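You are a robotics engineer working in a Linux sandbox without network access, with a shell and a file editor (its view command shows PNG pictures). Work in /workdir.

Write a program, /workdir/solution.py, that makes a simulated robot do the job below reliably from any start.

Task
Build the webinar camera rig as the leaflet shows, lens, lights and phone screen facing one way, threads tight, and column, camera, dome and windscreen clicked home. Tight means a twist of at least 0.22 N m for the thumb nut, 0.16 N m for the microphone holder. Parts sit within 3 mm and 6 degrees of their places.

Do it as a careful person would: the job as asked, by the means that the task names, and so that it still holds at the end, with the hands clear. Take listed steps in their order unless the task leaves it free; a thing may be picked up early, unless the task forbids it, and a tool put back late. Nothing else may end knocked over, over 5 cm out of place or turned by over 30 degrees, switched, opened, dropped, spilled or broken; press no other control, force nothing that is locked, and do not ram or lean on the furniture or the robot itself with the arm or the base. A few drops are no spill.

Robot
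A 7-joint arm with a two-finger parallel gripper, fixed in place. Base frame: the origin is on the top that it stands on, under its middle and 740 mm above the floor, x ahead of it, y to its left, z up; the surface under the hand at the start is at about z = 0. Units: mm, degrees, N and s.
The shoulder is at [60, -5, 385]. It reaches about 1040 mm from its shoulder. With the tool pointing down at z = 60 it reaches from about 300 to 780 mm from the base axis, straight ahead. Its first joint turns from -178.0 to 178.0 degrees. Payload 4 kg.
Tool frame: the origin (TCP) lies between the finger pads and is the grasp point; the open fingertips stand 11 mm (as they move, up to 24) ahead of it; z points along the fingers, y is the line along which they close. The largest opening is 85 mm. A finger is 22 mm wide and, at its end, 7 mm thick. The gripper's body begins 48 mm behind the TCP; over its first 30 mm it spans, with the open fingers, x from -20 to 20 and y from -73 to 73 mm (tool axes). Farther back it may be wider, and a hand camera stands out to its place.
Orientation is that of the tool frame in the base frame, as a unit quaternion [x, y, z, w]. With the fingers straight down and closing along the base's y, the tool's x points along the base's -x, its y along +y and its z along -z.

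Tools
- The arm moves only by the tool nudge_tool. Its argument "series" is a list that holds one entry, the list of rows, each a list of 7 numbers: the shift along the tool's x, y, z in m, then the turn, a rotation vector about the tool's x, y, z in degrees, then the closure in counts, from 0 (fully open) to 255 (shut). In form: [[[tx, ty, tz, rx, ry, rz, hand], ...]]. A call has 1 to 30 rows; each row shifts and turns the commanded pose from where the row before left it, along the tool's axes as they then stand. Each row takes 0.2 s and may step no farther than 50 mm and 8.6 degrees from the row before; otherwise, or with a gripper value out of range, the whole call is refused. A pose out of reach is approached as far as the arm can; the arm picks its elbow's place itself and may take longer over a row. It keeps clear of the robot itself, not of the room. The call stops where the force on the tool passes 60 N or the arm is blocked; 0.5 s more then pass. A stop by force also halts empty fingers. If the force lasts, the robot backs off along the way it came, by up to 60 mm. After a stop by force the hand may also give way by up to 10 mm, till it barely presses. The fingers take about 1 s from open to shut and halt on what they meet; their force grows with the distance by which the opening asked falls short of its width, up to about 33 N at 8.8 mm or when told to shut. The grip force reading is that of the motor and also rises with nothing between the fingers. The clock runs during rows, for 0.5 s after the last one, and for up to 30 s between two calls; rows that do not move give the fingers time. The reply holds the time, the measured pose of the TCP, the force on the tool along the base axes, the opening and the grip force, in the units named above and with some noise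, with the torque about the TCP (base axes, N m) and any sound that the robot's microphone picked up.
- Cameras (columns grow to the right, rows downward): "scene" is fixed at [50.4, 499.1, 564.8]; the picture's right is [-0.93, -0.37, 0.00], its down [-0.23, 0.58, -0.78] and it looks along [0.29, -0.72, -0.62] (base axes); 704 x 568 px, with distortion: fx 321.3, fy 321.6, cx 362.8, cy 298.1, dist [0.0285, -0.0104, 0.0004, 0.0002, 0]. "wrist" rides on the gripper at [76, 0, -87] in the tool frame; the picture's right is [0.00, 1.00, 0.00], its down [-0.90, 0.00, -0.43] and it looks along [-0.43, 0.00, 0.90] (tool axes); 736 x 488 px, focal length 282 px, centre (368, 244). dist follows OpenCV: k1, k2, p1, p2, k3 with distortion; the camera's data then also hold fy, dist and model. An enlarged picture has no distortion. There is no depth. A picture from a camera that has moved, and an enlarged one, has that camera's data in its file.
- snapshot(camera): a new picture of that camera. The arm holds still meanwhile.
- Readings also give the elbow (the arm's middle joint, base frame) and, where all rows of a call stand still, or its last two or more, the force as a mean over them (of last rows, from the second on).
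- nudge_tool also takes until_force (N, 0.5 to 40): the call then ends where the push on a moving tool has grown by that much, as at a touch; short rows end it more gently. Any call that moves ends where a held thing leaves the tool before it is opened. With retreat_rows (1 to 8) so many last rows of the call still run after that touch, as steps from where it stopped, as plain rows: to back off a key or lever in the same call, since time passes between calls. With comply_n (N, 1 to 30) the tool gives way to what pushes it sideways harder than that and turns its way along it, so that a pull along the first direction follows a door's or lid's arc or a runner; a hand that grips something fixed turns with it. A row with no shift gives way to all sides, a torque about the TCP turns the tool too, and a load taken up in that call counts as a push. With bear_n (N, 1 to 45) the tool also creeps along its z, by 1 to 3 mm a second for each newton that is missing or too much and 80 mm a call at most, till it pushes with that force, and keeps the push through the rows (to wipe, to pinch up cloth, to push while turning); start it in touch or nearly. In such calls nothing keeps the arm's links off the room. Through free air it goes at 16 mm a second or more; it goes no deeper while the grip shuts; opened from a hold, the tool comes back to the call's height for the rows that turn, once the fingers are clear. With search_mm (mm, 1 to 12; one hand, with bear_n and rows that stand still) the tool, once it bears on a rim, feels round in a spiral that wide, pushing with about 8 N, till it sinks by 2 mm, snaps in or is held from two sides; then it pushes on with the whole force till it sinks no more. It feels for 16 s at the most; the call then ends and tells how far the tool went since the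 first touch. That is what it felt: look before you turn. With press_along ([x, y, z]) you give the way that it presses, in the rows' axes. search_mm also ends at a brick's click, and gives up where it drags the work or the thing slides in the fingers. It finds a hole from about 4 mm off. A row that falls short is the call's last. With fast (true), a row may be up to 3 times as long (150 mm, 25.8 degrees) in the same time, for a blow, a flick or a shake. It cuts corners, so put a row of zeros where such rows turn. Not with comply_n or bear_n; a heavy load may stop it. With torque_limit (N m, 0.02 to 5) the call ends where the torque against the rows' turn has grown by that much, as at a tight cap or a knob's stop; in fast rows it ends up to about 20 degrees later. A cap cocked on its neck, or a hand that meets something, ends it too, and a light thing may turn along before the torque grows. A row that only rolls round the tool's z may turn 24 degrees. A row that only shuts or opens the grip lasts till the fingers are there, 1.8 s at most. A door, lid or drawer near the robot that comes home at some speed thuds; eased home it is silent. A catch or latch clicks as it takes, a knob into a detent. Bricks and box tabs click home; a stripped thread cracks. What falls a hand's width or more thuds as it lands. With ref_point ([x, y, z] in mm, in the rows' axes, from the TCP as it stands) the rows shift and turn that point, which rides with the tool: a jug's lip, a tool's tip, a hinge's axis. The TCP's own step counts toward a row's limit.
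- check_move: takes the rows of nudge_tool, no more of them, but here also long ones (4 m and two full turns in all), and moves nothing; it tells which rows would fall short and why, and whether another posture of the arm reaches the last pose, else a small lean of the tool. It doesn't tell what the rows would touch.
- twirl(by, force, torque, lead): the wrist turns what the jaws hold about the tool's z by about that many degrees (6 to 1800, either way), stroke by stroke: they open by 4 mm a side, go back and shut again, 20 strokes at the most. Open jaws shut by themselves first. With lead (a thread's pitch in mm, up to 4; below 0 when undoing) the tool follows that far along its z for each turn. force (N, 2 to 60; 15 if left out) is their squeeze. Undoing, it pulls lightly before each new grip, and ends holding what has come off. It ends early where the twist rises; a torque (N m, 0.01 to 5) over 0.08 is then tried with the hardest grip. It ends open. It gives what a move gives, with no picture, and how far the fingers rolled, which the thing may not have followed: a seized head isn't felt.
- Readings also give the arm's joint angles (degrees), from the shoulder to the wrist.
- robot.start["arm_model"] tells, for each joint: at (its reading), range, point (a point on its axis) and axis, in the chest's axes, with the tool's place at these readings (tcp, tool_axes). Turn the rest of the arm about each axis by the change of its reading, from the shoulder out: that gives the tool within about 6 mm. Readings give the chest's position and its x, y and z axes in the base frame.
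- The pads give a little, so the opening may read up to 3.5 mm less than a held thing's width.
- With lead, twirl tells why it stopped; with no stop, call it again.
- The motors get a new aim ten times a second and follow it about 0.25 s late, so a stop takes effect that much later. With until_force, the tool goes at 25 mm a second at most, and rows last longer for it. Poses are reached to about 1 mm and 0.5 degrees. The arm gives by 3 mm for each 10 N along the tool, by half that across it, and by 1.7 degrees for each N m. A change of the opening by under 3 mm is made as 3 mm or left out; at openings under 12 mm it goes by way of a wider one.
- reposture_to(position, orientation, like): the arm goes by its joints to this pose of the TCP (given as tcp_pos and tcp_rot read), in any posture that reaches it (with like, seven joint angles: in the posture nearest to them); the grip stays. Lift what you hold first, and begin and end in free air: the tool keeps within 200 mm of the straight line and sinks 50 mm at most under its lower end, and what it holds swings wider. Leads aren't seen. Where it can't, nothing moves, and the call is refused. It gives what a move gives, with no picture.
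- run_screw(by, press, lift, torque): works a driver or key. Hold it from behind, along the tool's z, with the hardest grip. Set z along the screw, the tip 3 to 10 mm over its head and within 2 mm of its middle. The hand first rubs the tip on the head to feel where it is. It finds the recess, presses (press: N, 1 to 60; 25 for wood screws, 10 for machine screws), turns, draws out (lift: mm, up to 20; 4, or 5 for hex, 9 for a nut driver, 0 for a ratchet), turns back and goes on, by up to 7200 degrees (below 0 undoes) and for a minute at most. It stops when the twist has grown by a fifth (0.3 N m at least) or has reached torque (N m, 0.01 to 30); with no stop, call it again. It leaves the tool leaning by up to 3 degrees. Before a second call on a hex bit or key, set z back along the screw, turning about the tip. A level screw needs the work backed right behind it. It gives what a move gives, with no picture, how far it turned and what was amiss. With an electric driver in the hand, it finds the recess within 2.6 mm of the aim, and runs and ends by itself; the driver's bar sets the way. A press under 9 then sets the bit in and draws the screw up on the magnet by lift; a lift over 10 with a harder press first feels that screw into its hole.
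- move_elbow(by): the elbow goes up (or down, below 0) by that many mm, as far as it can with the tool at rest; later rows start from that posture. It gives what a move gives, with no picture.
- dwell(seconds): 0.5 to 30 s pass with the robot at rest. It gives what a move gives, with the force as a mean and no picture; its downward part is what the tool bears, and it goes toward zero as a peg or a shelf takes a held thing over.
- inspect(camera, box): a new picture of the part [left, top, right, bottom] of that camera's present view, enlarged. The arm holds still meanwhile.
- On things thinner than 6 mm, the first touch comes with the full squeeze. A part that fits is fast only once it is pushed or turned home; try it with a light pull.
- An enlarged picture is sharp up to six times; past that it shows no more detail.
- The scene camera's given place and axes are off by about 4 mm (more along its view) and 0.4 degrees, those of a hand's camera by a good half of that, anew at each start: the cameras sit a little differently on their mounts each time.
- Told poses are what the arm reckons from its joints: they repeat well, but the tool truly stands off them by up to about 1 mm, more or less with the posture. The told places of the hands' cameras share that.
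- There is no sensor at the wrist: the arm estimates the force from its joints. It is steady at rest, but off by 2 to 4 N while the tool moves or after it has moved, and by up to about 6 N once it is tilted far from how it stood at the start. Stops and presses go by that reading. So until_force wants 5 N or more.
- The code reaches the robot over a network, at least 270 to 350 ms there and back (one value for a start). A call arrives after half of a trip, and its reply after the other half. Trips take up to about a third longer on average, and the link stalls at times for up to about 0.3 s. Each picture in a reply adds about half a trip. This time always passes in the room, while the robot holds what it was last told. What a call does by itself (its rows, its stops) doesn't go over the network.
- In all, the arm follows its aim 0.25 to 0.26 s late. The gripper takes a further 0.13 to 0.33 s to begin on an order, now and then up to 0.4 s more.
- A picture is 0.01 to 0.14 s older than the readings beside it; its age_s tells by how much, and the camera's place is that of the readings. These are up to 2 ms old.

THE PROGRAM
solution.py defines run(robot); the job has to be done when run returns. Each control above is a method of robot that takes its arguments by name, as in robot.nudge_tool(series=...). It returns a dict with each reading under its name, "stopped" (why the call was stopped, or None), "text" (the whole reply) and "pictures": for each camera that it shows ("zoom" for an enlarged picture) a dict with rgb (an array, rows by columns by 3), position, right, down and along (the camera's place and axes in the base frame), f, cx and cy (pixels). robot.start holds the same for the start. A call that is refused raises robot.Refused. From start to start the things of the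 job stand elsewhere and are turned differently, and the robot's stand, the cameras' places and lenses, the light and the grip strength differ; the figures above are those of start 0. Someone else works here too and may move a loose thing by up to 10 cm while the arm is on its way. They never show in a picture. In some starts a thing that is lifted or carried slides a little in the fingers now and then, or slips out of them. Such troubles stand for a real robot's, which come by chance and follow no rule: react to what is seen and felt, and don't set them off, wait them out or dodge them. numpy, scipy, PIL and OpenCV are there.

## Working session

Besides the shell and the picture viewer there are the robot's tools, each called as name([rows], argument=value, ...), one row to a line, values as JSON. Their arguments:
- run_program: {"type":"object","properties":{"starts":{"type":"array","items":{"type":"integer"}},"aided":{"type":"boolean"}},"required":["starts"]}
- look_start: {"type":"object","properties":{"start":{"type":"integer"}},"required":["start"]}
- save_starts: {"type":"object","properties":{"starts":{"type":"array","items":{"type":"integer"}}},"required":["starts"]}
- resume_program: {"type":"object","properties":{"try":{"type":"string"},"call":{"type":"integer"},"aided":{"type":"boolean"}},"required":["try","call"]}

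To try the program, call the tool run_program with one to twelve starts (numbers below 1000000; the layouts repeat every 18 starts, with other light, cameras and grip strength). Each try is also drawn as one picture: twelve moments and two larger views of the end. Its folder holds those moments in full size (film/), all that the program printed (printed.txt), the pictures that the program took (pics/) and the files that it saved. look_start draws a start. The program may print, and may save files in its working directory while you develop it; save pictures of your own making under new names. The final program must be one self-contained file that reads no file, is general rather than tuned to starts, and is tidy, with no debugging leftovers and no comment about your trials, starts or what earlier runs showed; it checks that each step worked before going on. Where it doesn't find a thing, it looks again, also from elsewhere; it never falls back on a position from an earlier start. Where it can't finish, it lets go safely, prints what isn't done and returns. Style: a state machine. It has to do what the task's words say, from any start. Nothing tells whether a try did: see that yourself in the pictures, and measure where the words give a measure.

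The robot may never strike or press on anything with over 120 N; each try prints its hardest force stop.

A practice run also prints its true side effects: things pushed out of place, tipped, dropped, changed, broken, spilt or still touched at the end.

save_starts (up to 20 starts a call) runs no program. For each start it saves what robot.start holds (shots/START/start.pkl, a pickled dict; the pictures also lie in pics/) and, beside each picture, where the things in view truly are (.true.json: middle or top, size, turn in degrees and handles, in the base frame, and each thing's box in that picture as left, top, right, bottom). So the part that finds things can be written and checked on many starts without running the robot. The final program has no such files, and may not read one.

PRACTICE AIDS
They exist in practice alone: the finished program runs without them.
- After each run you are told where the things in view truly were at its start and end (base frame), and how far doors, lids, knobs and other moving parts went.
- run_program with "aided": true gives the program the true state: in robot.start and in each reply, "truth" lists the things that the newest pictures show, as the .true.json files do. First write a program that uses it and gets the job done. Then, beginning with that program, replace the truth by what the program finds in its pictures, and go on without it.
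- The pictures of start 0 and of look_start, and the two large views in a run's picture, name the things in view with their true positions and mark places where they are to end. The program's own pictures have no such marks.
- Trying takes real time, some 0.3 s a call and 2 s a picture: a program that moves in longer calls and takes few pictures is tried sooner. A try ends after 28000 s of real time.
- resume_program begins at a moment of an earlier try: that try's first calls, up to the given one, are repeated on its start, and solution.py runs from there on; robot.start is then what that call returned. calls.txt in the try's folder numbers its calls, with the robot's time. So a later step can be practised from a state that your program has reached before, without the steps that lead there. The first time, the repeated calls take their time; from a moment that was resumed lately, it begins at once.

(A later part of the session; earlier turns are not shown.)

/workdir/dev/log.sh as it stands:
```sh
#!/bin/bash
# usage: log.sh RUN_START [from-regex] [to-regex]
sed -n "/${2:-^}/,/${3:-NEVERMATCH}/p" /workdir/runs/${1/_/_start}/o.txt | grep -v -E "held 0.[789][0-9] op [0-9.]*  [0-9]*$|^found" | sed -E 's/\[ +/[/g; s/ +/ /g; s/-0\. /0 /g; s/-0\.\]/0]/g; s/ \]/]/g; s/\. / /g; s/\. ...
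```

```bash
cd /workdir; cat src/i_motion.py src/h_room.py src/d_hand.py
```

```text
# ------------------------------------------------------------------ motion

class Trouble(Exception):
    """A step didn't go as it should."""


class NoWay(Trouble):
    """The arm finds no way from where it is."""


class Refusal(Trouble):
    """The robot refused a call."""


WIDE_WAY, NARROW_WAY = 15.0, 7.0  # the gap that a way should keep, and that it must


def densify(waypoints, mm=25.0, degrees=7.0):
    path = []
    for A, B in zip(waypoints, waypoints[1:]):
        count = int(max(np.linalg.norm(B[:3, 3] - A[:3, 3]) / mm, turn_between(A, B) / degrees)) + 1
        path.extend(blend(A, B, np.arange(1, count + 1) / count))


def closure_for(opening):
    return int(np.clip(round(255 * (1 - opening / FULL_OPENING)), 0, 255))


class Arm:
    """The robot's controls, in poses of the base frame."""

    def __init__(self, robot):
        self.robot, self.kin, self.mount = robot, Kinematics(robot.start), Mount()
        self.closure, self.load, self.sounds = 0, None, set()
        self.entered = self.wary = False
        self.note(robot.start)
        self.home = self.tool

    def note(self, reply):
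        self.reply = reply
        self.tool = pose(Rotation.from_quat(reply["tcp_rot"]).as_matrix(), reply["tcp_pos"])
        self.q = np.array(reply["joint angles"], float)
        self.opening, self.force = reply["opening"], np.array(reply["ft_force"], float)
        return reply

    def call(self, control, **arguments):
        try:
            reply = getattr(self.robot, control)(**arguments)
        except self.robot.Refused as refusal:
            raise Refusal(f"{control} was refused: {refusal}") from None
        self.sounds.update(re.findall(r"\w+", " ".join(re.findall(r"heard: (.*)", reply["text"]))))
        if "tcp_pos" in reply:
            self.note(reply)
        if self.load and "left the tool" in (reply.get("stopped") or ""):
            raise Trouble("the part has left the fingers")
        return reply

    def glide(self, path, **options):
        """Moves through the poses, one row each; ends early at a stop."""
        rows, before = [], self.tool
        for T in path:
            step = inverse(before) @ T
            rows.append([*(step[:3, 3] / 1000).tolist(),
                         *Rotation.from_matrix(step[:3, :3]).as_rotvec(degrees=True).tolist(), self.closure])
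            before = T
        for first in range(0, len(rows), 30):
            if self.call("nudge_tool", series=[rows[first:first + 30]], **options)["stopped"]:
                break
        return self.reply

    def straight(self, *goals, mm=25.0, **options):
        return self.glide(densify([self.tool, *goals], mm), **options)

    def settle(self, goal, mm=0.3, degrees=0.35, tries=3):
        for _ in range(tries):
            if np.linalg.norm(goal[:3, 3] - self.tool[:3, 3]) < mm and turn_between(goal, self.tool) < degrees:
                break
            self.straight(goal)

    def pause(self):
        self.glide([self.tool] * 5)

    def grip(self, opening):
        self.closure = closure_for(opening)
        return self.glide([self.tool])

    def enter(self, tool):
        """Goes the last stretch to a pose among things, feeling its way at the end."""
        self.entered = True
        self.straight(tool @ shift(z=-22))
        self.straight(tool, until_force=9)

    def leave(self):
        self.straight(self.tool @ BACK, mm=15)
        self.entered = False

    def twirl(self, torque):
        """Screws down what is between the fingers; gives the reason why that stopped, if any."""
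        stop = self.call("twirl", by=1800, force=20, torque=torque, lead=THREAD_PITCH)["stopped"]
        self.closure = closure_for(self.opening)
        return stop or ""

    def bear(self, newtons, rows=8, **options):
        """Presses straight down."""
        return self.glide([self.tool] * rows, bear_n=newtons, press_along=(-self.tool[2, :3]).tolist(), **options)

    def ease_off(self):
        """Takes the load off the tool, so that it doesn't spring forward when it lets go."""
        load = self.force[2]
        if load > 3:
            self.straight(moved(self.tool, 0.25 * (load - 2) * Z))

    def gaps(self, room, tools, postures=None):
        """How far the hand, its load and, if its postures are given, the arm stay from everything."""
        boxes = hand_boxes(round(self.opening), round(self.opening))
        gaps = room.hand_gaps(tools, boxes)
        for k, tool in enumerate(tools):
            gaps[k] = min(gaps[k], room.hand_gap(tool, boxes))
            if postures is not None:
                gaps[k] = min(gaps[k], room.arm_gap(self.kin.forward(postures[k])[1]))
            if self.load:
                shape, T = self.load[0], tool @ self.load[1]
                gaps[k] = min(gaps[k], room.thing_gap(shape, T), room.room_gap(apply(T, shape.cloud[::3])))
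        return gaps

    def width(self, room, tools, postures):
        """The least gap on a path, but for its ends, where it is enough that the gap widens."""
        def narrowest():
            steps = np.linalg.norm(np.diff(tools[:, :2, 3], axis=0), axis=1) + 2 * turn_between(tools[1:], tools[:-1])
            way = np.r_[0, np.cumsum(steps)]
            needed = np.minimum(min(gaps[0], 3) - 1 + 0.12 * way, min(gaps[-1], 3) - 1 + 0.12 * (way[-1] - way))
            return gaps[gaps < needed].min(initial=WIDE_WAY)

        gaps = self.gaps(room, tools, postures)
        tight = np.flatnonzero(gaps[1:] + gaps[:-1] < 27)
        if len(tight) and narrowest() > NARROW_WAY:
            finer = np.concatenate([blend(tools[k], tools[k + 1], (0.25, 0.5, 0.75)) for k in tight])
            places = np.repeat(tight + 1, 3)
            tools, gaps = np.insert(tools, places, finer, 0), np.insert(gaps, places, self.gaps(room, finer))
        return narrowest()

    def gate(self, tool, room):
        """The pose, drawn back along the fingers as far as it takes for the way up to be free."""
        for back in (0, 40, 80, 120):
            gaps = self.gaps(room, pose(None, np.arange(0, 230, 15)[:, None] * Z) @ tool @ shift(z=-back))
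            if gaps.min() > min(gaps[0] - 2, 12):
                return tool @ shift(z=-back) if back else tool
        return tool

    def raised(self, tool, height, righting):
        """The pose, lifted to a height, turned downward by some degrees and drawn in as far as the arm's reach asks."""
        down = swing(tool[:3, 2], -Z) * min(1, righting / (angle(tool[:3, 2], -Z) + 1e-6))
        T = moved(turned_about(tool, tool[:3, 3], down), max(0, height - tool[2, 3]) * Z)
        wrist = T[:3, 3] - self.kin.hand * T[:3, 2] - self.kin.shoulder
        reach = max(self.kin.upper + self.kin.fore - 15, np.linalg.norm(wrist - T[:3, 3] + tool[:3, 3]))
        excess = np.linalg.norm(wrist[:2]) - np.sqrt(max(reach ** 2 - wrist[2] ** 2, 1))
        return moved(T, -max(excess, 0) * unit(wrist * (1, 1, 0)))

    def crossing(self, start, end, q_end):
        """A straight way between two poses on which the tool turns as it would going by the joints."""
        count = int(max(np.abs(q_end - self.q).max() / 7, np.linalg.norm(end[:3, 3] - start[:3, 3]) / 40)) + 1
        shares = np.linspace(0, 1, count + 1)
        path = np.array([self.kin.forward(self.q + s * (q_end - self.q))[0] for s in shares])
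        path[:, :3, :3] = blend(np.eye(4), end @ inverse(path[-1]), shares)[:, :3, :3] @ path[:, :3, :3]
        path[:, :3, 3] = start[:3, 3] + shares[:, None] * (end[:3, 3] - start[:3, 3])
        return list(path[1:])

    def ends(self, goal, then):
        """Postures at the goal from which the path `then` can be followed, the handiest first."""
        postures, costs = (a[0] for a in self.kin.postures(goal[None]))
        costs = costs + np.abs(postures - self.q).max(1) / 150
        found = []
        for k in np.argsort(costs)[:np.isfinite(costs).sum()]:
            path = self.kin.follow(postures[k], [goal, *then])
            if path is not None:
                found.append(path[0])
            if len(found) == 3:
                break
        return found

    def ways(self, goal, room, then, floor):
        """Ways to a pose, the simpler and lower ones first: the tool's poses, the postures, and how to go."""
        ends, gates = self.ends(goal, then), [(self.gate(self.tool, room), self.gate(goal, room))]
        if gates[0][0] is not self.tool or gates[0][1] is not goal:
            gates.append((self.tool, goal))
        lowest = max(min(self.tool[2, 3], goal[2, 3]), floor)
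        heights = [lowest] + [h for h in range(70, 480, 40) if h > lowest + 15]
        tilt = max(angle(T[:3, 2], -Z) for T in (self.tool, goal))
        rightings = [degrees for degrees in (0, 30, 70) if degrees < tilt + 15]
        for by, righting, q_end, (first, last), height in itertools.product(
                (self.way_by_rows, self.way_by_joints), rightings, ends, gates, heights):
            up, down = [self.tool, first, self.raised(first, height, righting)], [self.raised(last, height, righting), last, goal]
            if way := by(up, down, q_end, then):
                yield way

    def travel(self, goal, room, then=(), floor=0):
        """Goes to a pose, in a posture that also serves the path `then`: by the first wide way, else by the widest."""
        widest, go = NARROW_WAY, None
        for tools, postures, going in self.ways(goal, room, then, floor):
            width = self.width(room, tools, postures)
            if width > widest + (go is not None):
                widest, go = width, going
            if widest > WIDE_WAY - 1:
                break
        if go is None or not go():
            return False
        self.wary = bool(self.reply["stopped"]) or np.linalg.norm(goal[:3, 3] - self.tool[:3, 3]) > 6
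        if self.wary:
            raise Trouble(f"the arm fell short on its way ({self.reply['stopped']})")
        return True

    def withdraw(self, room):
        """Goes back to where the arm began, high over everything."""
        for _ in range(3):
            if self.travel(self.home, room, floor=OVER_ALL_PARTS):
                break
            self.straight(self.raised(self.tool @ shift(z=-15), self.tool[2, 3] + 40, 15), until_force=8)

    def caution(self):
        """After a knock the next way is gone by feel."""
        return {"until_force": 14} if self.wary else {}

    def way_by_rows(self, up, down, q_end, then):
        path = densify([*up, *self.crossing(up[-1], down[0], q_end), *down[1:]])
        path = np.concatenate([up[:1], path])
        postures = self.kin.follow(self.q, [*path, *then])
        if postures is None or np.abs(postures[:, 2]).max() > max(abs(self.q[2]), abs(q_end[2])) + 35:
            return None
        bend = np.abs(postures[:, 5])
        if bend.min() < min(10, bend[0] - 1, bend[-1] - 1):
            return None

        def go():
            return self.glide([*thinned(path, *((35, 7) if self.load else (48, 8.4))), down[-1], down[-1]], **self.caution())

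        return path, postures, go

    def way_by_joints(self, up, down, q_end, then):
        out, into = (np.concatenate([stretch[:1], densify(stretch)]) for stretch in (up, down))
        rising, falling = self.kin.follow(self.q, out), self.kin.follow(q_end, into[::-1])
        if rising is None or falling is None:
            return None
        between = np.linspace(rising[-1], falling[-1], int(np.abs(falling[-1] - rising[-1]).max() / 4) + 2)
        tools = np.array([self.kin.forward(q)[0] for q in between])
        if tools[:, 2, 3].min() < min(up[-1][2, 3], down[0][2, 3]) - 40:
            return None

        def go():
            if np.allclose(up[-1], self.tool) or not self.straight(*up[1:], mm=35, **self.caution())["stopped"]:
                try:
                    self.call("reposture_to", position=down[0][:3, 3].tolist(), like=falling[-1].tolist(),
                              orientation=Rotation.from_matrix(down[0][:3, :3]).as_quat().tolist())
                except Refusal:
                    return False
            return self.reply["stopped"] or self.straight(*down[1:], down[-1], down[-1], mm=35, **self.caution())

        return np.concatenate([out, tools, into]), np.concatenate([rising, between, falling[::-1]]), go

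    def view_from(self, tool):
        """A view without a picture, to tell what the hand camera would see."""
        eye = tool @ EYE
        blank = dict(self.robot.start["pictures"]["wrist"], position=eye[:3, 3], right=eye[:3, 0], down=eye[:3, 1],
                     along=eye[:3, 2])
        return View(blank, tool, self.opening, self.mount)

    def photograph(self, points=None, tiles=1):
        """A picture; if points are given an enlarged one of these, joined from up to so many tiles."""
        if points is None:
            return View(self.call("snapshot", camera="wrist")["pictures"]["wrist"], self.tool, self.opening, self.mount)
        whole = self.view_from(self.tool)
        pixels = np.clip(whole.project(points)[0], 0, whole.size)
        low, high = pixels.min(0), pixels.max(0)
        grids = [np.array(g) for g in itertools.product((1, 2, 3), repeat=2) if g[0] * g[1] <= tiles]
        zooms = [min(6.0, *(whole.size * (0.92 * g + 0.08) / np.maximum(high - low, 1))) for g in grids]
        best = int(np.argmax([zoom - 0.05 * g.prod() for zoom, g in zip(zooms, grids)]))
        grid, size = grids[best], np.minimum(np.ceil(whole.size / zooms[best]), whole.size)
        extent = np.minimum(size * (0.92 * grid + 0.08), whole.size)
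        corner = np.clip((low + high - extent) / 2, 0, whole.size - extent)
        pictures = []
        for cell in itertools.product(*map(range, grid)):
            at = np.floor(corner + (extent - size) * cell / np.maximum(grid - 1, 1))
            reply = self.call("inspect", camera="wrist", box=[int(v) for v in (*at, *(at + size))])
            pictures.append(reply["pictures"]["zoom"])
        return View(joined(pictures), self.tool, self.opening, self.mount)


def thinned(path, mm, degrees):
    """The path after its first pose, in rows that are as long as is allowed."""
    steps = np.maximum(np.linalg.norm(np.diff(path[:, :3, 3], axis=0), axis=1) / mm,
                       turn_between(path[1:], path[:-1]) / degrees)
    way = np.r_[0, np.cumsum(steps + 1e-6)]
    rows = []
    for mark in np.linspace(0, way[-1], int(way[-1]) + 2)[1:]:
        k = min(np.searchsorted(way, mark), len(way) - 1)
        rows.append(blend(path[k - 1], path[k], [(mark - way[k - 1]) / (way[k] - way[k - 1])])[0])
    return rows


def joined(pictures):
    """One picture from overlapping tiles, their exposures evened out."""
    if len(pictures) == 1:
        return pictures[0]
    centres = np.array([(p["cx"], p["cy"]) for p in pictures])
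    height, width = pictures[0]["rgb"].shape[:2]
    size = tuple(int(v) for v in np.ptp(centres, axis=0) + (width, height))
    feather = np.minimum.outer(*(np.minimum(np.arange(n), np.arange(n)[::-1]) + 0.01 for n in (height, width)))
    total, weights = np.zeros((size[1], size[0], 3), np.float32), np.zeros(size[::-1], np.float32)
    for picture, centre in zip(pictures, centres):
        place = np.column_stack([np.eye(2), centres.max(0) - centre])
        tile = cv2.warpAffine(picture["rgb"].astype(np.float32), place, size, borderMode=cv2.BORDER_REPLICATE)
        weight = cv2.warpAffine(feather.astype(np.float32), place, size)
        both = (weight > 1) & (weights > 1)
        if both.any():
            tile *= np.median((total[both] / weights[both, None] + 1) / (tile[both] + 1), axis=0)
        total += tile * weight[..., None]
        weights += weight
    rgb = np.clip(total / np.maximum(weights, 1e-6)[..., None], 0, 255)
    return dict(pictures[0], rgb=rgb, cx=centres[:, 0].max(), cy=centres[:, 1].max())


def downward_tools(arm, room, point):
    """Tool poses that point straight down at a point, the handiest first."""
    tools = pose(None, point) @ turn(Z, np.arange(0, 360, 15)) @ turn(Y, 180)
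    postures, costs = arm.kin.postures(tools)
    costs = np.min(costs + np.abs(postures - arm.q).max(2) / 150, 1)
    boxes = hand_boxes(round(arm.opening), round(arm.opening), sweep=STAND_OFF)
    gaps = np.array([room.hand_gap(tool, boxes, 10) for tool in tools])
    costs += 8 * np.square(1 - gaps / 10)
    return tools[np.argsort(costs)[:min(np.isfinite(costs).sum(), 6)]]


def choose_vantage(arm, room, points, distance, earlier=(), steepest=50):
    """Tool poses from which the hand camera sees the points, and from another side than before."""
    target, rays = points.mean(0), sphere_points(260)
    rays = rays[angle(rays, -Z) < steepest]
    aim = unit(np.array([0, -0.3, 1]))
    eyes = np.array([turned_about(pose(None, target), target, swing(aim, ray)) for ray in rays])
    eyes = (eyes[:, None] @ turn(aim, np.arange(0, 360, 20)) @ pose(None, -distance * aim)).reshape(-1, 4, 4)
    tools = eyes @ inverse(EYE)
    postures, costs = arm.kin.postures(tools)
    costs = costs + np.abs(postures - arm.q).max(2) / 90 + turn_between(tools, arm.tool)[:, None] / 120
    sight = unit(eyes[:, :3, 3] - target)
    cost = costs.min(1) + np.square(angle(sight, Z) / (45 if earlier else 22)) + np.square(angle(tools[:, :3, 2], -Z) / 70)
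    for eye in earlier:
        cost += 8 * np.square(np.maximum(1 - angle(sight, eye - target) / 48, 0))
    blank = arm.view_from(inverse(EYE))
    pixels = blank.project(apply(inverse(eyes), (points[:, None] + points).reshape(-1, 3) / 2))[0]
    cost += 25 * (1 - np.mean(blank.in_frame(pixels) * sample(blank.free, pixels), 1))
    for k in np.argsort(cost)[:min(np.isfinite(cost).sum(), 200)]:
        clear_from = min(np.linalg.norm(points - target, axis=1).max() + 25, 0.9 * distance)
        line = target + np.linspace(clear_from, distance, 16)[:, None] * sight[k]
        if np.linalg.norm(room.near(line, 25)[::4, None] - line, axis=2).min(initial=99) < 16:
            continue
        if arm.gaps(room, tools[k:k + 1], postures[k, [costs[k].argmin()]])[0] >= 18:
            yield tools[k]


# -------------------------------------------------------------- clearances

STAND = Shape(Box((-95, 125), (-135, 220), (0, 112), "robot"), rod(36, 112, 900, "robot").at(-55, 170),
              rod(50, 112, 330, "robot").at(60, 0), gap=14, skin_gap=14)
MAT_RIM = gather(MAT.pieces[0].edges(3))[0]
MAT_RIM = MAT_RIM[MAT_RIM[:, 2] == BOARD_TOP]


@functools.lru_cache(200)
def hand_boxes(narrow, wide, sweep=0.0, padding=0.0):
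    """The room that the hand takes at all openings in a range and on its way in, as middles and half sizes."""
    low = np.array([[box.low for box in finger_boxes(o) + BODY_BOXES] for o in (narrow, wide)]).min(0)
    high = np.array([[box.high for box in finger_boxes(o) + BODY_BOXES] for o in (narrow, wide)]).max(0)
    extra = padding * (high[:, 2:] < fingertip(wide) - 20)
    low, high = low - extra - sweep * Z, high + extra
    return (low + high) / 2, (high - low) / 2


def box_gaps(points, boxes):
    middles, halves = boxes
    return np.max(np.abs(points[:, None] - middles) - halves, -1)


class Room:
    """What stands in the arm's way: the desk, the board and clouds of points on all else."""

    def __init__(self, board, things):
        self.to_board = inverse(board)
        clouds = [apply(T, shape.cloud) for shape, T in things]
        self.fixed = np.vstack(clouds) if clouds else np.zeros((0, 3))
        self.cloud = np.vstack([self.fixed, STAND.cloud, apply(board, MAT_RIM)])
        self.tall = self.fixed[self.fixed[:, 2] > 70][::3]

    def ground(self, points, border=0.0):
        local = apply(self.to_board, points)
        return BOARD_TOP * np.all(np.abs(local[..., :2]) < BOARD_HALF + border, -1)

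    def room_gap(self, points, border=6.0):
        """How far points stay above the ground and within the space that belongs to the job."""
        local = apply(self.to_board, points)
        sideways = np.minimum(JOB_HALF_WIDTH - np.abs(local[..., 0]), JOB_BACK - local[..., 1])
        return np.minimum(points[..., 2] - self.ground(points, border), sideways).min(-1, initial=999)

    def near(self, points, margin):
        low, high = points.min(0) - margin, points.max(0) + margin
        cloud = self.cloud[self.cloud[:, 2] > low[2]]
        return cloud[np.all((cloud > low) & (cloud < high), 1)]

    def hand_gaps(self, tools, boxes):
        """The hand's height over the ground, for many tool poses at once."""
        return self.room_gap(apply(tools, (boxes[0][:, None] + boxes[1][:, None] * CORNERS).reshape(-1, 3)), 1)

    def hand_gap(self, tool, boxes, enough=20):
        corners = apply(tool, (boxes[0][:, None] + boxes[1][:, None] * CORNERS).reshape(-1, 3))
        local = apply(inverse(tool), self.near(corners, enough))
        local = local[(local[:, 2] < 25 + enough) & ((np.abs(local[:, 0]) < 20 + enough) | (local[:, 2] < enough - 83))]
        return min(box_gaps(local, boxes).min(initial=enough), enough)

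    def thing_gap(self, shape, T, enough=20):
        corners = apply(T, shape.box())
        local = apply(inverse(T), self.near(corners, enough))
        local = local[np.all((local > shape.low - enough) & (local < shape.high + enough), 1)]
        return min(shape.body.distance(local).min(initial=enough), enough)

    def arm_gap(self, joints):
        """How far the upper arm and the forearm stay from things; joints as Kinematics.forward gives them."""
        gap = self.room_gap(joints[[3, 5]]) - 55
        for a, b in ((joints[1], joints[3]), (joints[3], joints[5])):
            share = np.clip((self.tall - a) @ (b - a) / ((b - a) @ (b - a)), 0, 1)
            gap = min(gap, np.linalg.norm(self.tall - a - share[:, None] * (b - a), axis=1).min(initial=999) - 55)
        return gap


# -------------------------------------------------------------------- hand

FULL_OPENING = 85.0
EYE = shift(76, 0, -87) @ turn(Y, -25.55) @ turn(Z, 90)


def fingertip(opening):
    """How far the fingertips stand ahead of the TCP; the linkage swings them forward as it shuts."""
    return np.sqrt(57.15 ** 2 - (opening / 2 - 5.5) ** 2) - 33


def finger_boxes(opening):
    half, tip = opening / 2, fingertip(opening)
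    boxes = []
    for side in (1, -1):
        for width, inner, outer, back, front in ((22, 0, 7.5, -38, 0), (22, 0, 13.5, -42, -5), (34, -2, 32, -56, -41)):
            boxes.append(Box(width, sorted((side * (half + inner), side * (half + outer))),
                             (tip + back, tip + front), "hand"))
    return boxes + [Box(40, 2 * min(73, half + 52), (tip - 72, tip - 56), "hand"),
                    Box(40, 146, (-100, tip - 72), "hand")]


BODY_BOXES = [Box(78, 84, (-205, -97), "hand"), Box(92, 92, (-330, -205), "hand"),
              Box((-58, -28), 44, (-136, -84), "hand"), Box((30, 102), 30, (-132, -83), "hand"),
              Box((30, 84), 96, (-177, -137), "hand")]


def screening_boxes(opening):
    """What of the hand stands in its camera's way: between the knuckles there is a gap."""
    tip, inner = fingertip(opening), np.clip(opening / 2 - 2, 1, 12)
    return finger_boxes(opening)[:-2] + [Box(40, 146, (-100, tip - 68), "hand")] + [
        Box(40, span, (tip - 72, tip - 56), "hand") for span in ((inner, 73), (-73, -inner))]


@functools.cache
def fingers(opening):
    return Shape(*screening_boxes(opening), gap=30, skin_gap=60)


class PadLines:
    """The lines of the fully open fingers that stand out in the hand camera's pictures."""

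    ENDS = np.array([[(-11, 42.5, -25), (-11, 42.5, 4)], [(-6, 42.5, 10.2), (5, 42.5, 10.2)],
                     [(11, 43, 6.4), (11, 48, 6.4)], [(11, 43.8, -26), (11, 43.8, 4)],
                     [(11, 49, -26), (11, 49, -4)], [(11, 44.5, -27.3), (11, 48.3, -27.3)]])

    def __init__(self):
        ends = np.concatenate([self.ENDS, self.ENDS * (1, -1, 1)]) + (0.7, 0, -0.1)
        self.edge = np.concatenate([np.linspace(a, b, 10) for a, b in ends])
        self.tangent = np.repeat(unit(ends[:, 1] - ends[:, 0]), 10, 0)
```

```bash
cd /workdir; W=190 dev/log.sh 023_51 "== cradle" | head -90
```

```text
== cradle call 417 base [0 0 0][0 0 0] t 1081.50 cpu 189 real 2032
 examine cradle 0.72 [189 -202 13] tilt 90 [5.2 33.6 1.2][176.5 -25.1 -0.8] [88 89]
 plan final 6.47 tilt 45>45 w 78.0 slack 7.0 at [0 10.5 33.4] cpu 192
 confirm True 0.66 [0.3 0 -0.8][-0.1 -1.2 -0.2] 90
 held 0.86 op 77.90 [0.3 -0.1 -0.4][0 3.7 -0.1] 91
!! cradle: no clear way with the part
 held 0.76 op 77.90 [-0.8 0 0.1][0.6 -4.3 0.5] 93
 #440 [5] t=1136 h=-0.1 F=[1.1 -0.5 3.2] row 8: TOUCH 
 examine cradle 0.88 [112 -105 20] tilt 90 [-0.7 0.3 -0.2][0 0 -0.1] [94 95]
 plan final 5.81 tilt 45>45 w 78.0 slack 7.0 at [0 -10.5 33.4] cpu 199
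 confirm True 0.66 [0.1 0 0.2][0.2 0.3 0] 96
 held 0.72 op 77.90 [-0.2 0 0.1][1.1 -1.4 0.5] 98
 held 0.72 op 77.90 [0.2 0 0][-0.7 1 -0.3] 99
 aligned: seat moved [0.5 -0.6 0.2] off [-0.6 -0.9 10.6][-0.5 0.1 -0.1]
 #468 [7] t=1178 h=9.6 F=[1.8 0.2 1.7] row 4: TOUCH 
 #470 [9 3.5] t=1184 h=0.7 F=[2.4 0.0 0.8] row 8: SANK went: [0.5 0.4 -8.6]
 held 0.67 op 77.90 [-0.6 -0.1 -0.6][-0.3 1.3 -0.3] 100
 inserted [0.6 1.5 1.2][2.5 0 0.6] 
 seat True 0.55 [1.2 0.4 0.3][0 0.2 0.5] [101 102]
== microphone call 478 base [0 0 0][0 0 0] t 1191.10 cpu 201 real 2208
 examine microphone 0.79 [-425 -28 44] tilt 0 [1.5 -0.4 0][0.5 -0.4 30.6] [103 104]
 plan final 5.73 tilt 30>30 w 22.0 slack 7.0 at [-13.4 0 53.7] cpu 208
 confirm True 0.48 [0 0 0.2][-0.1 -0.1 1] 105
 aligned: seat moved [0.6 0.5 0] off [-0.2 0 27][0 0 -0.3]
 inserted [-0.1 0 0][0 0 0.2] 
 seat True 0.65 [0 0.6 0.9][0.1 0.1 -0.5] [109 110]
== phone call 506 base [0 0 0][0 0 0] t 1242.30 cpu 210 real 2284
 plan final 3.39 tilt 45>45 w 66.0 slack 7.0 at [0 -1.6 55.3] cpu 211
 confirm True 0.71 [0.6 -0.3 0][-0.1 0.2 0.1] 111
 held 0.64 op 65.90 [-0.4 -0.1 -0.6][0.1 0.1 0.4] 112
 held 0.57 op 65.90 [0.8 0 0.8][-0.6 -0.1 -0.7] 113
 aligned: seat moved [0 0.5 -0.1] off [-0.3 -0.4 28.2][-0.2 -0.5 0.3]
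 #524 [7] t=1276 h=26.4 F=[2.3 -0.8 1.7] row 4: TOUCH 
 #526 [9 3.5] t=1296 h=26.4 F=[1.2 -1.9 8.5] went: [-2.2 2.3 0.0]
 held 0.62 op 65.90 [0.1 0.1 0.2][0.9 0 0.9] 114
 NOT IN [-1.8 2.6 29.1][-0.2 -0.3 -1.4] 
 held SLID 0.78 op 65.90 [2.3 -0.4 0][-1.2 -2.5 -0.5] 115
 held SLID 0.79 op 65.90 116
 aligned: seat moved [0 -0.1 0] off [0 -0.1 28.2][-0.2 0 -0.1]
 #536 [7] t=1305 h=24.9 F=[2.7 -0.9 2.0] row 4: TOUCH 
 #538 [9 3.5] t=1324 h=24.9 F=[4.0 -1.4 10.5] went: [-1.4 -1.4 0.0]
 held SLID 0.78 op 65.90 [1.4 0.6 0.1][1.1 -2.3 0.1] 117
 NOT IN [-3.2 -3.6 27.5][-2.5 0.6 -1] 
 held 0.61 op 65.90 [-3.6 -0.3 0.1][-0.2 4.8 0.1] 118
 held 0.65 op 65.90 119
 aligned: seat moved [0.1 0 0] off [0.3 0.1 28.6][-0.2 0.1 -0.1]
 #551 [7] t=1337 h=26.0 F=[2.1 -0.3 2.8] row 4: TOUCH 
 #553 [9 3.5] t=1356 h=26.1 F=[1.1 -0.6 9.7] went: [-2.6 1.1 0.0]
 held 0.62 op 65.90 120
 NOT IN [-1 1 29][-0.2 -0.1 -0.5] 
 held SLID 0.79 op 65.90 [2.2 -0.4 0][-1.3 -2.3 -0.6] 121
 held SLID 0.78 op 65.90 122
 held SLID 0.78 op 65.90 [-1.3 0.4 0.4][1 2.4 0.2] 123
 aligned: seat moved [0.1 -0.1 0] off [-0.1 0.1 27.2][0 0.1 0.3]
 #571 [7] t=1374 h=25.2 F=[3.0 -0.2 3.3] row 4: TOUCH 
 #573 [9 3.5] t=1393 h=25.2 F=[1.6 -1.0 9.3] went: [-2.4 1.2 0.0]
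 held SLID 0.79 op 65.90 124
!! phone: the part doesn't go in
 held 0.61 op 65.90 [-1 -0.1 -0.4][-0.2 0.2 -0.1] 125
 held 0.49 op 65.90 [-0.6 -0.1 -0.6][-0.7 -0.1 -0.7] 126
 #581 [5] t=1405 h=2.7 F=[1.2 -0.3 1.6] row 8: TOUCH 
 examine phone 0.73 [129 -81 74] tilt 0 [-0.7 0.6 -3.7][0.2 -0.1 178.7] [127 128]
 plan final 8.62 tilt 30>30 w 66.0 slack 7.0 at [0 -13.7 85.8] cpu 220
 confirm True 0.74 [0.8 0 0][0 -0.2 -0.1] 129
 aligned: seat moved [-0.3 0.5 0] off [-0.7 -0.5 28.1][0 0.4 0]
 #604 [7] t=1446 h=22.9 F=[3.0 0.3 1.3] row 5: TOUCH 
 #606 [9 3.5] t=1465 h=22.6 F=[0.6 -1.8 8.8] went: [-2.3 1.1 0.0]
!! phone: the part doesn't go in
 examine phone 0.76 [98 -31 42] tilt 66 [14.9 10.1 7.7][37 -80.3 135.1] [135 136]
 plan rest 3.02 tilt 8>60 w 66.0 slack 7.0 at [0 10.6 70.8] [209.9 -120 30] cpu 227
 confirm True 0.85 [0.3 0 0.5][0 -0.3 0.2] 137
 held 0.78 op 65.90 [0.2 0.3 0.3][0.9 -0.8 0.3] 139
 #636 [5] t=1517 h=1.2 F=[2.9 -1.1 0.4] row 8: TOUCH 
 examine phone 0.61 [210 -120 98] tilt 0 [0.2 -0.1 -0.4][0.1 0 0.5] [140 141]
 plan final 3.55 tilt 45>45 w 66.0 slack 7.0 at [0 -1.6 55.3] cpu 229
 confirm True 0.78 [0.1 0 0.4][0 0 0] 142
 held SLID 0.90 op 65.90 [-1.2 -0.1 1.9][0.3 0.1 -0.3] 143
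 held SLID 0.91 op 65.90 144
 aligned: seat moved [-0.6 0.1 0] off [-0.2 -0.5 28.1][-0.1 0 -0.1]
 #658 [7] t=1553 h=23.7 F=[2.8 -0.3 2.6] row 5: TOUCH 
 #660 [9 3.5] t=1572 h=23.3 F=[4.4 -1.6 9.8] went: [-1.0 -2.0 -0.1]
 held SLID 0.84 op 65.90 145
!! phone: the part doesn't go in
 held 0.79 op 65.90 [0.9 0.3 -1.1][0.1 -0.1 -0.1] 146
!! phone: no place to put the part down
 held SLID 0.90 op 65.90 [-3.3 -0.1 6.2][-0.3 -1.5 0.1] 147
 #672 [5] t=1636 h=-1.2 F=[2.1 -1.3 2.9] row 8: TOUCH 
 examine phone 0.55 [127 -80 76] tilt 0 [0.2 0.6 2.6][0.4 -0.2 -179.9] [149 150]
 plan rest 2.08 tilt 30>30 w 66.0 slack 7.0 at [0 6.2 72.8] [210 -120 30] cpu 285
 confirm True 0.75 [0.2 -0.1 -0.1][0 -0.1 0] 151
```

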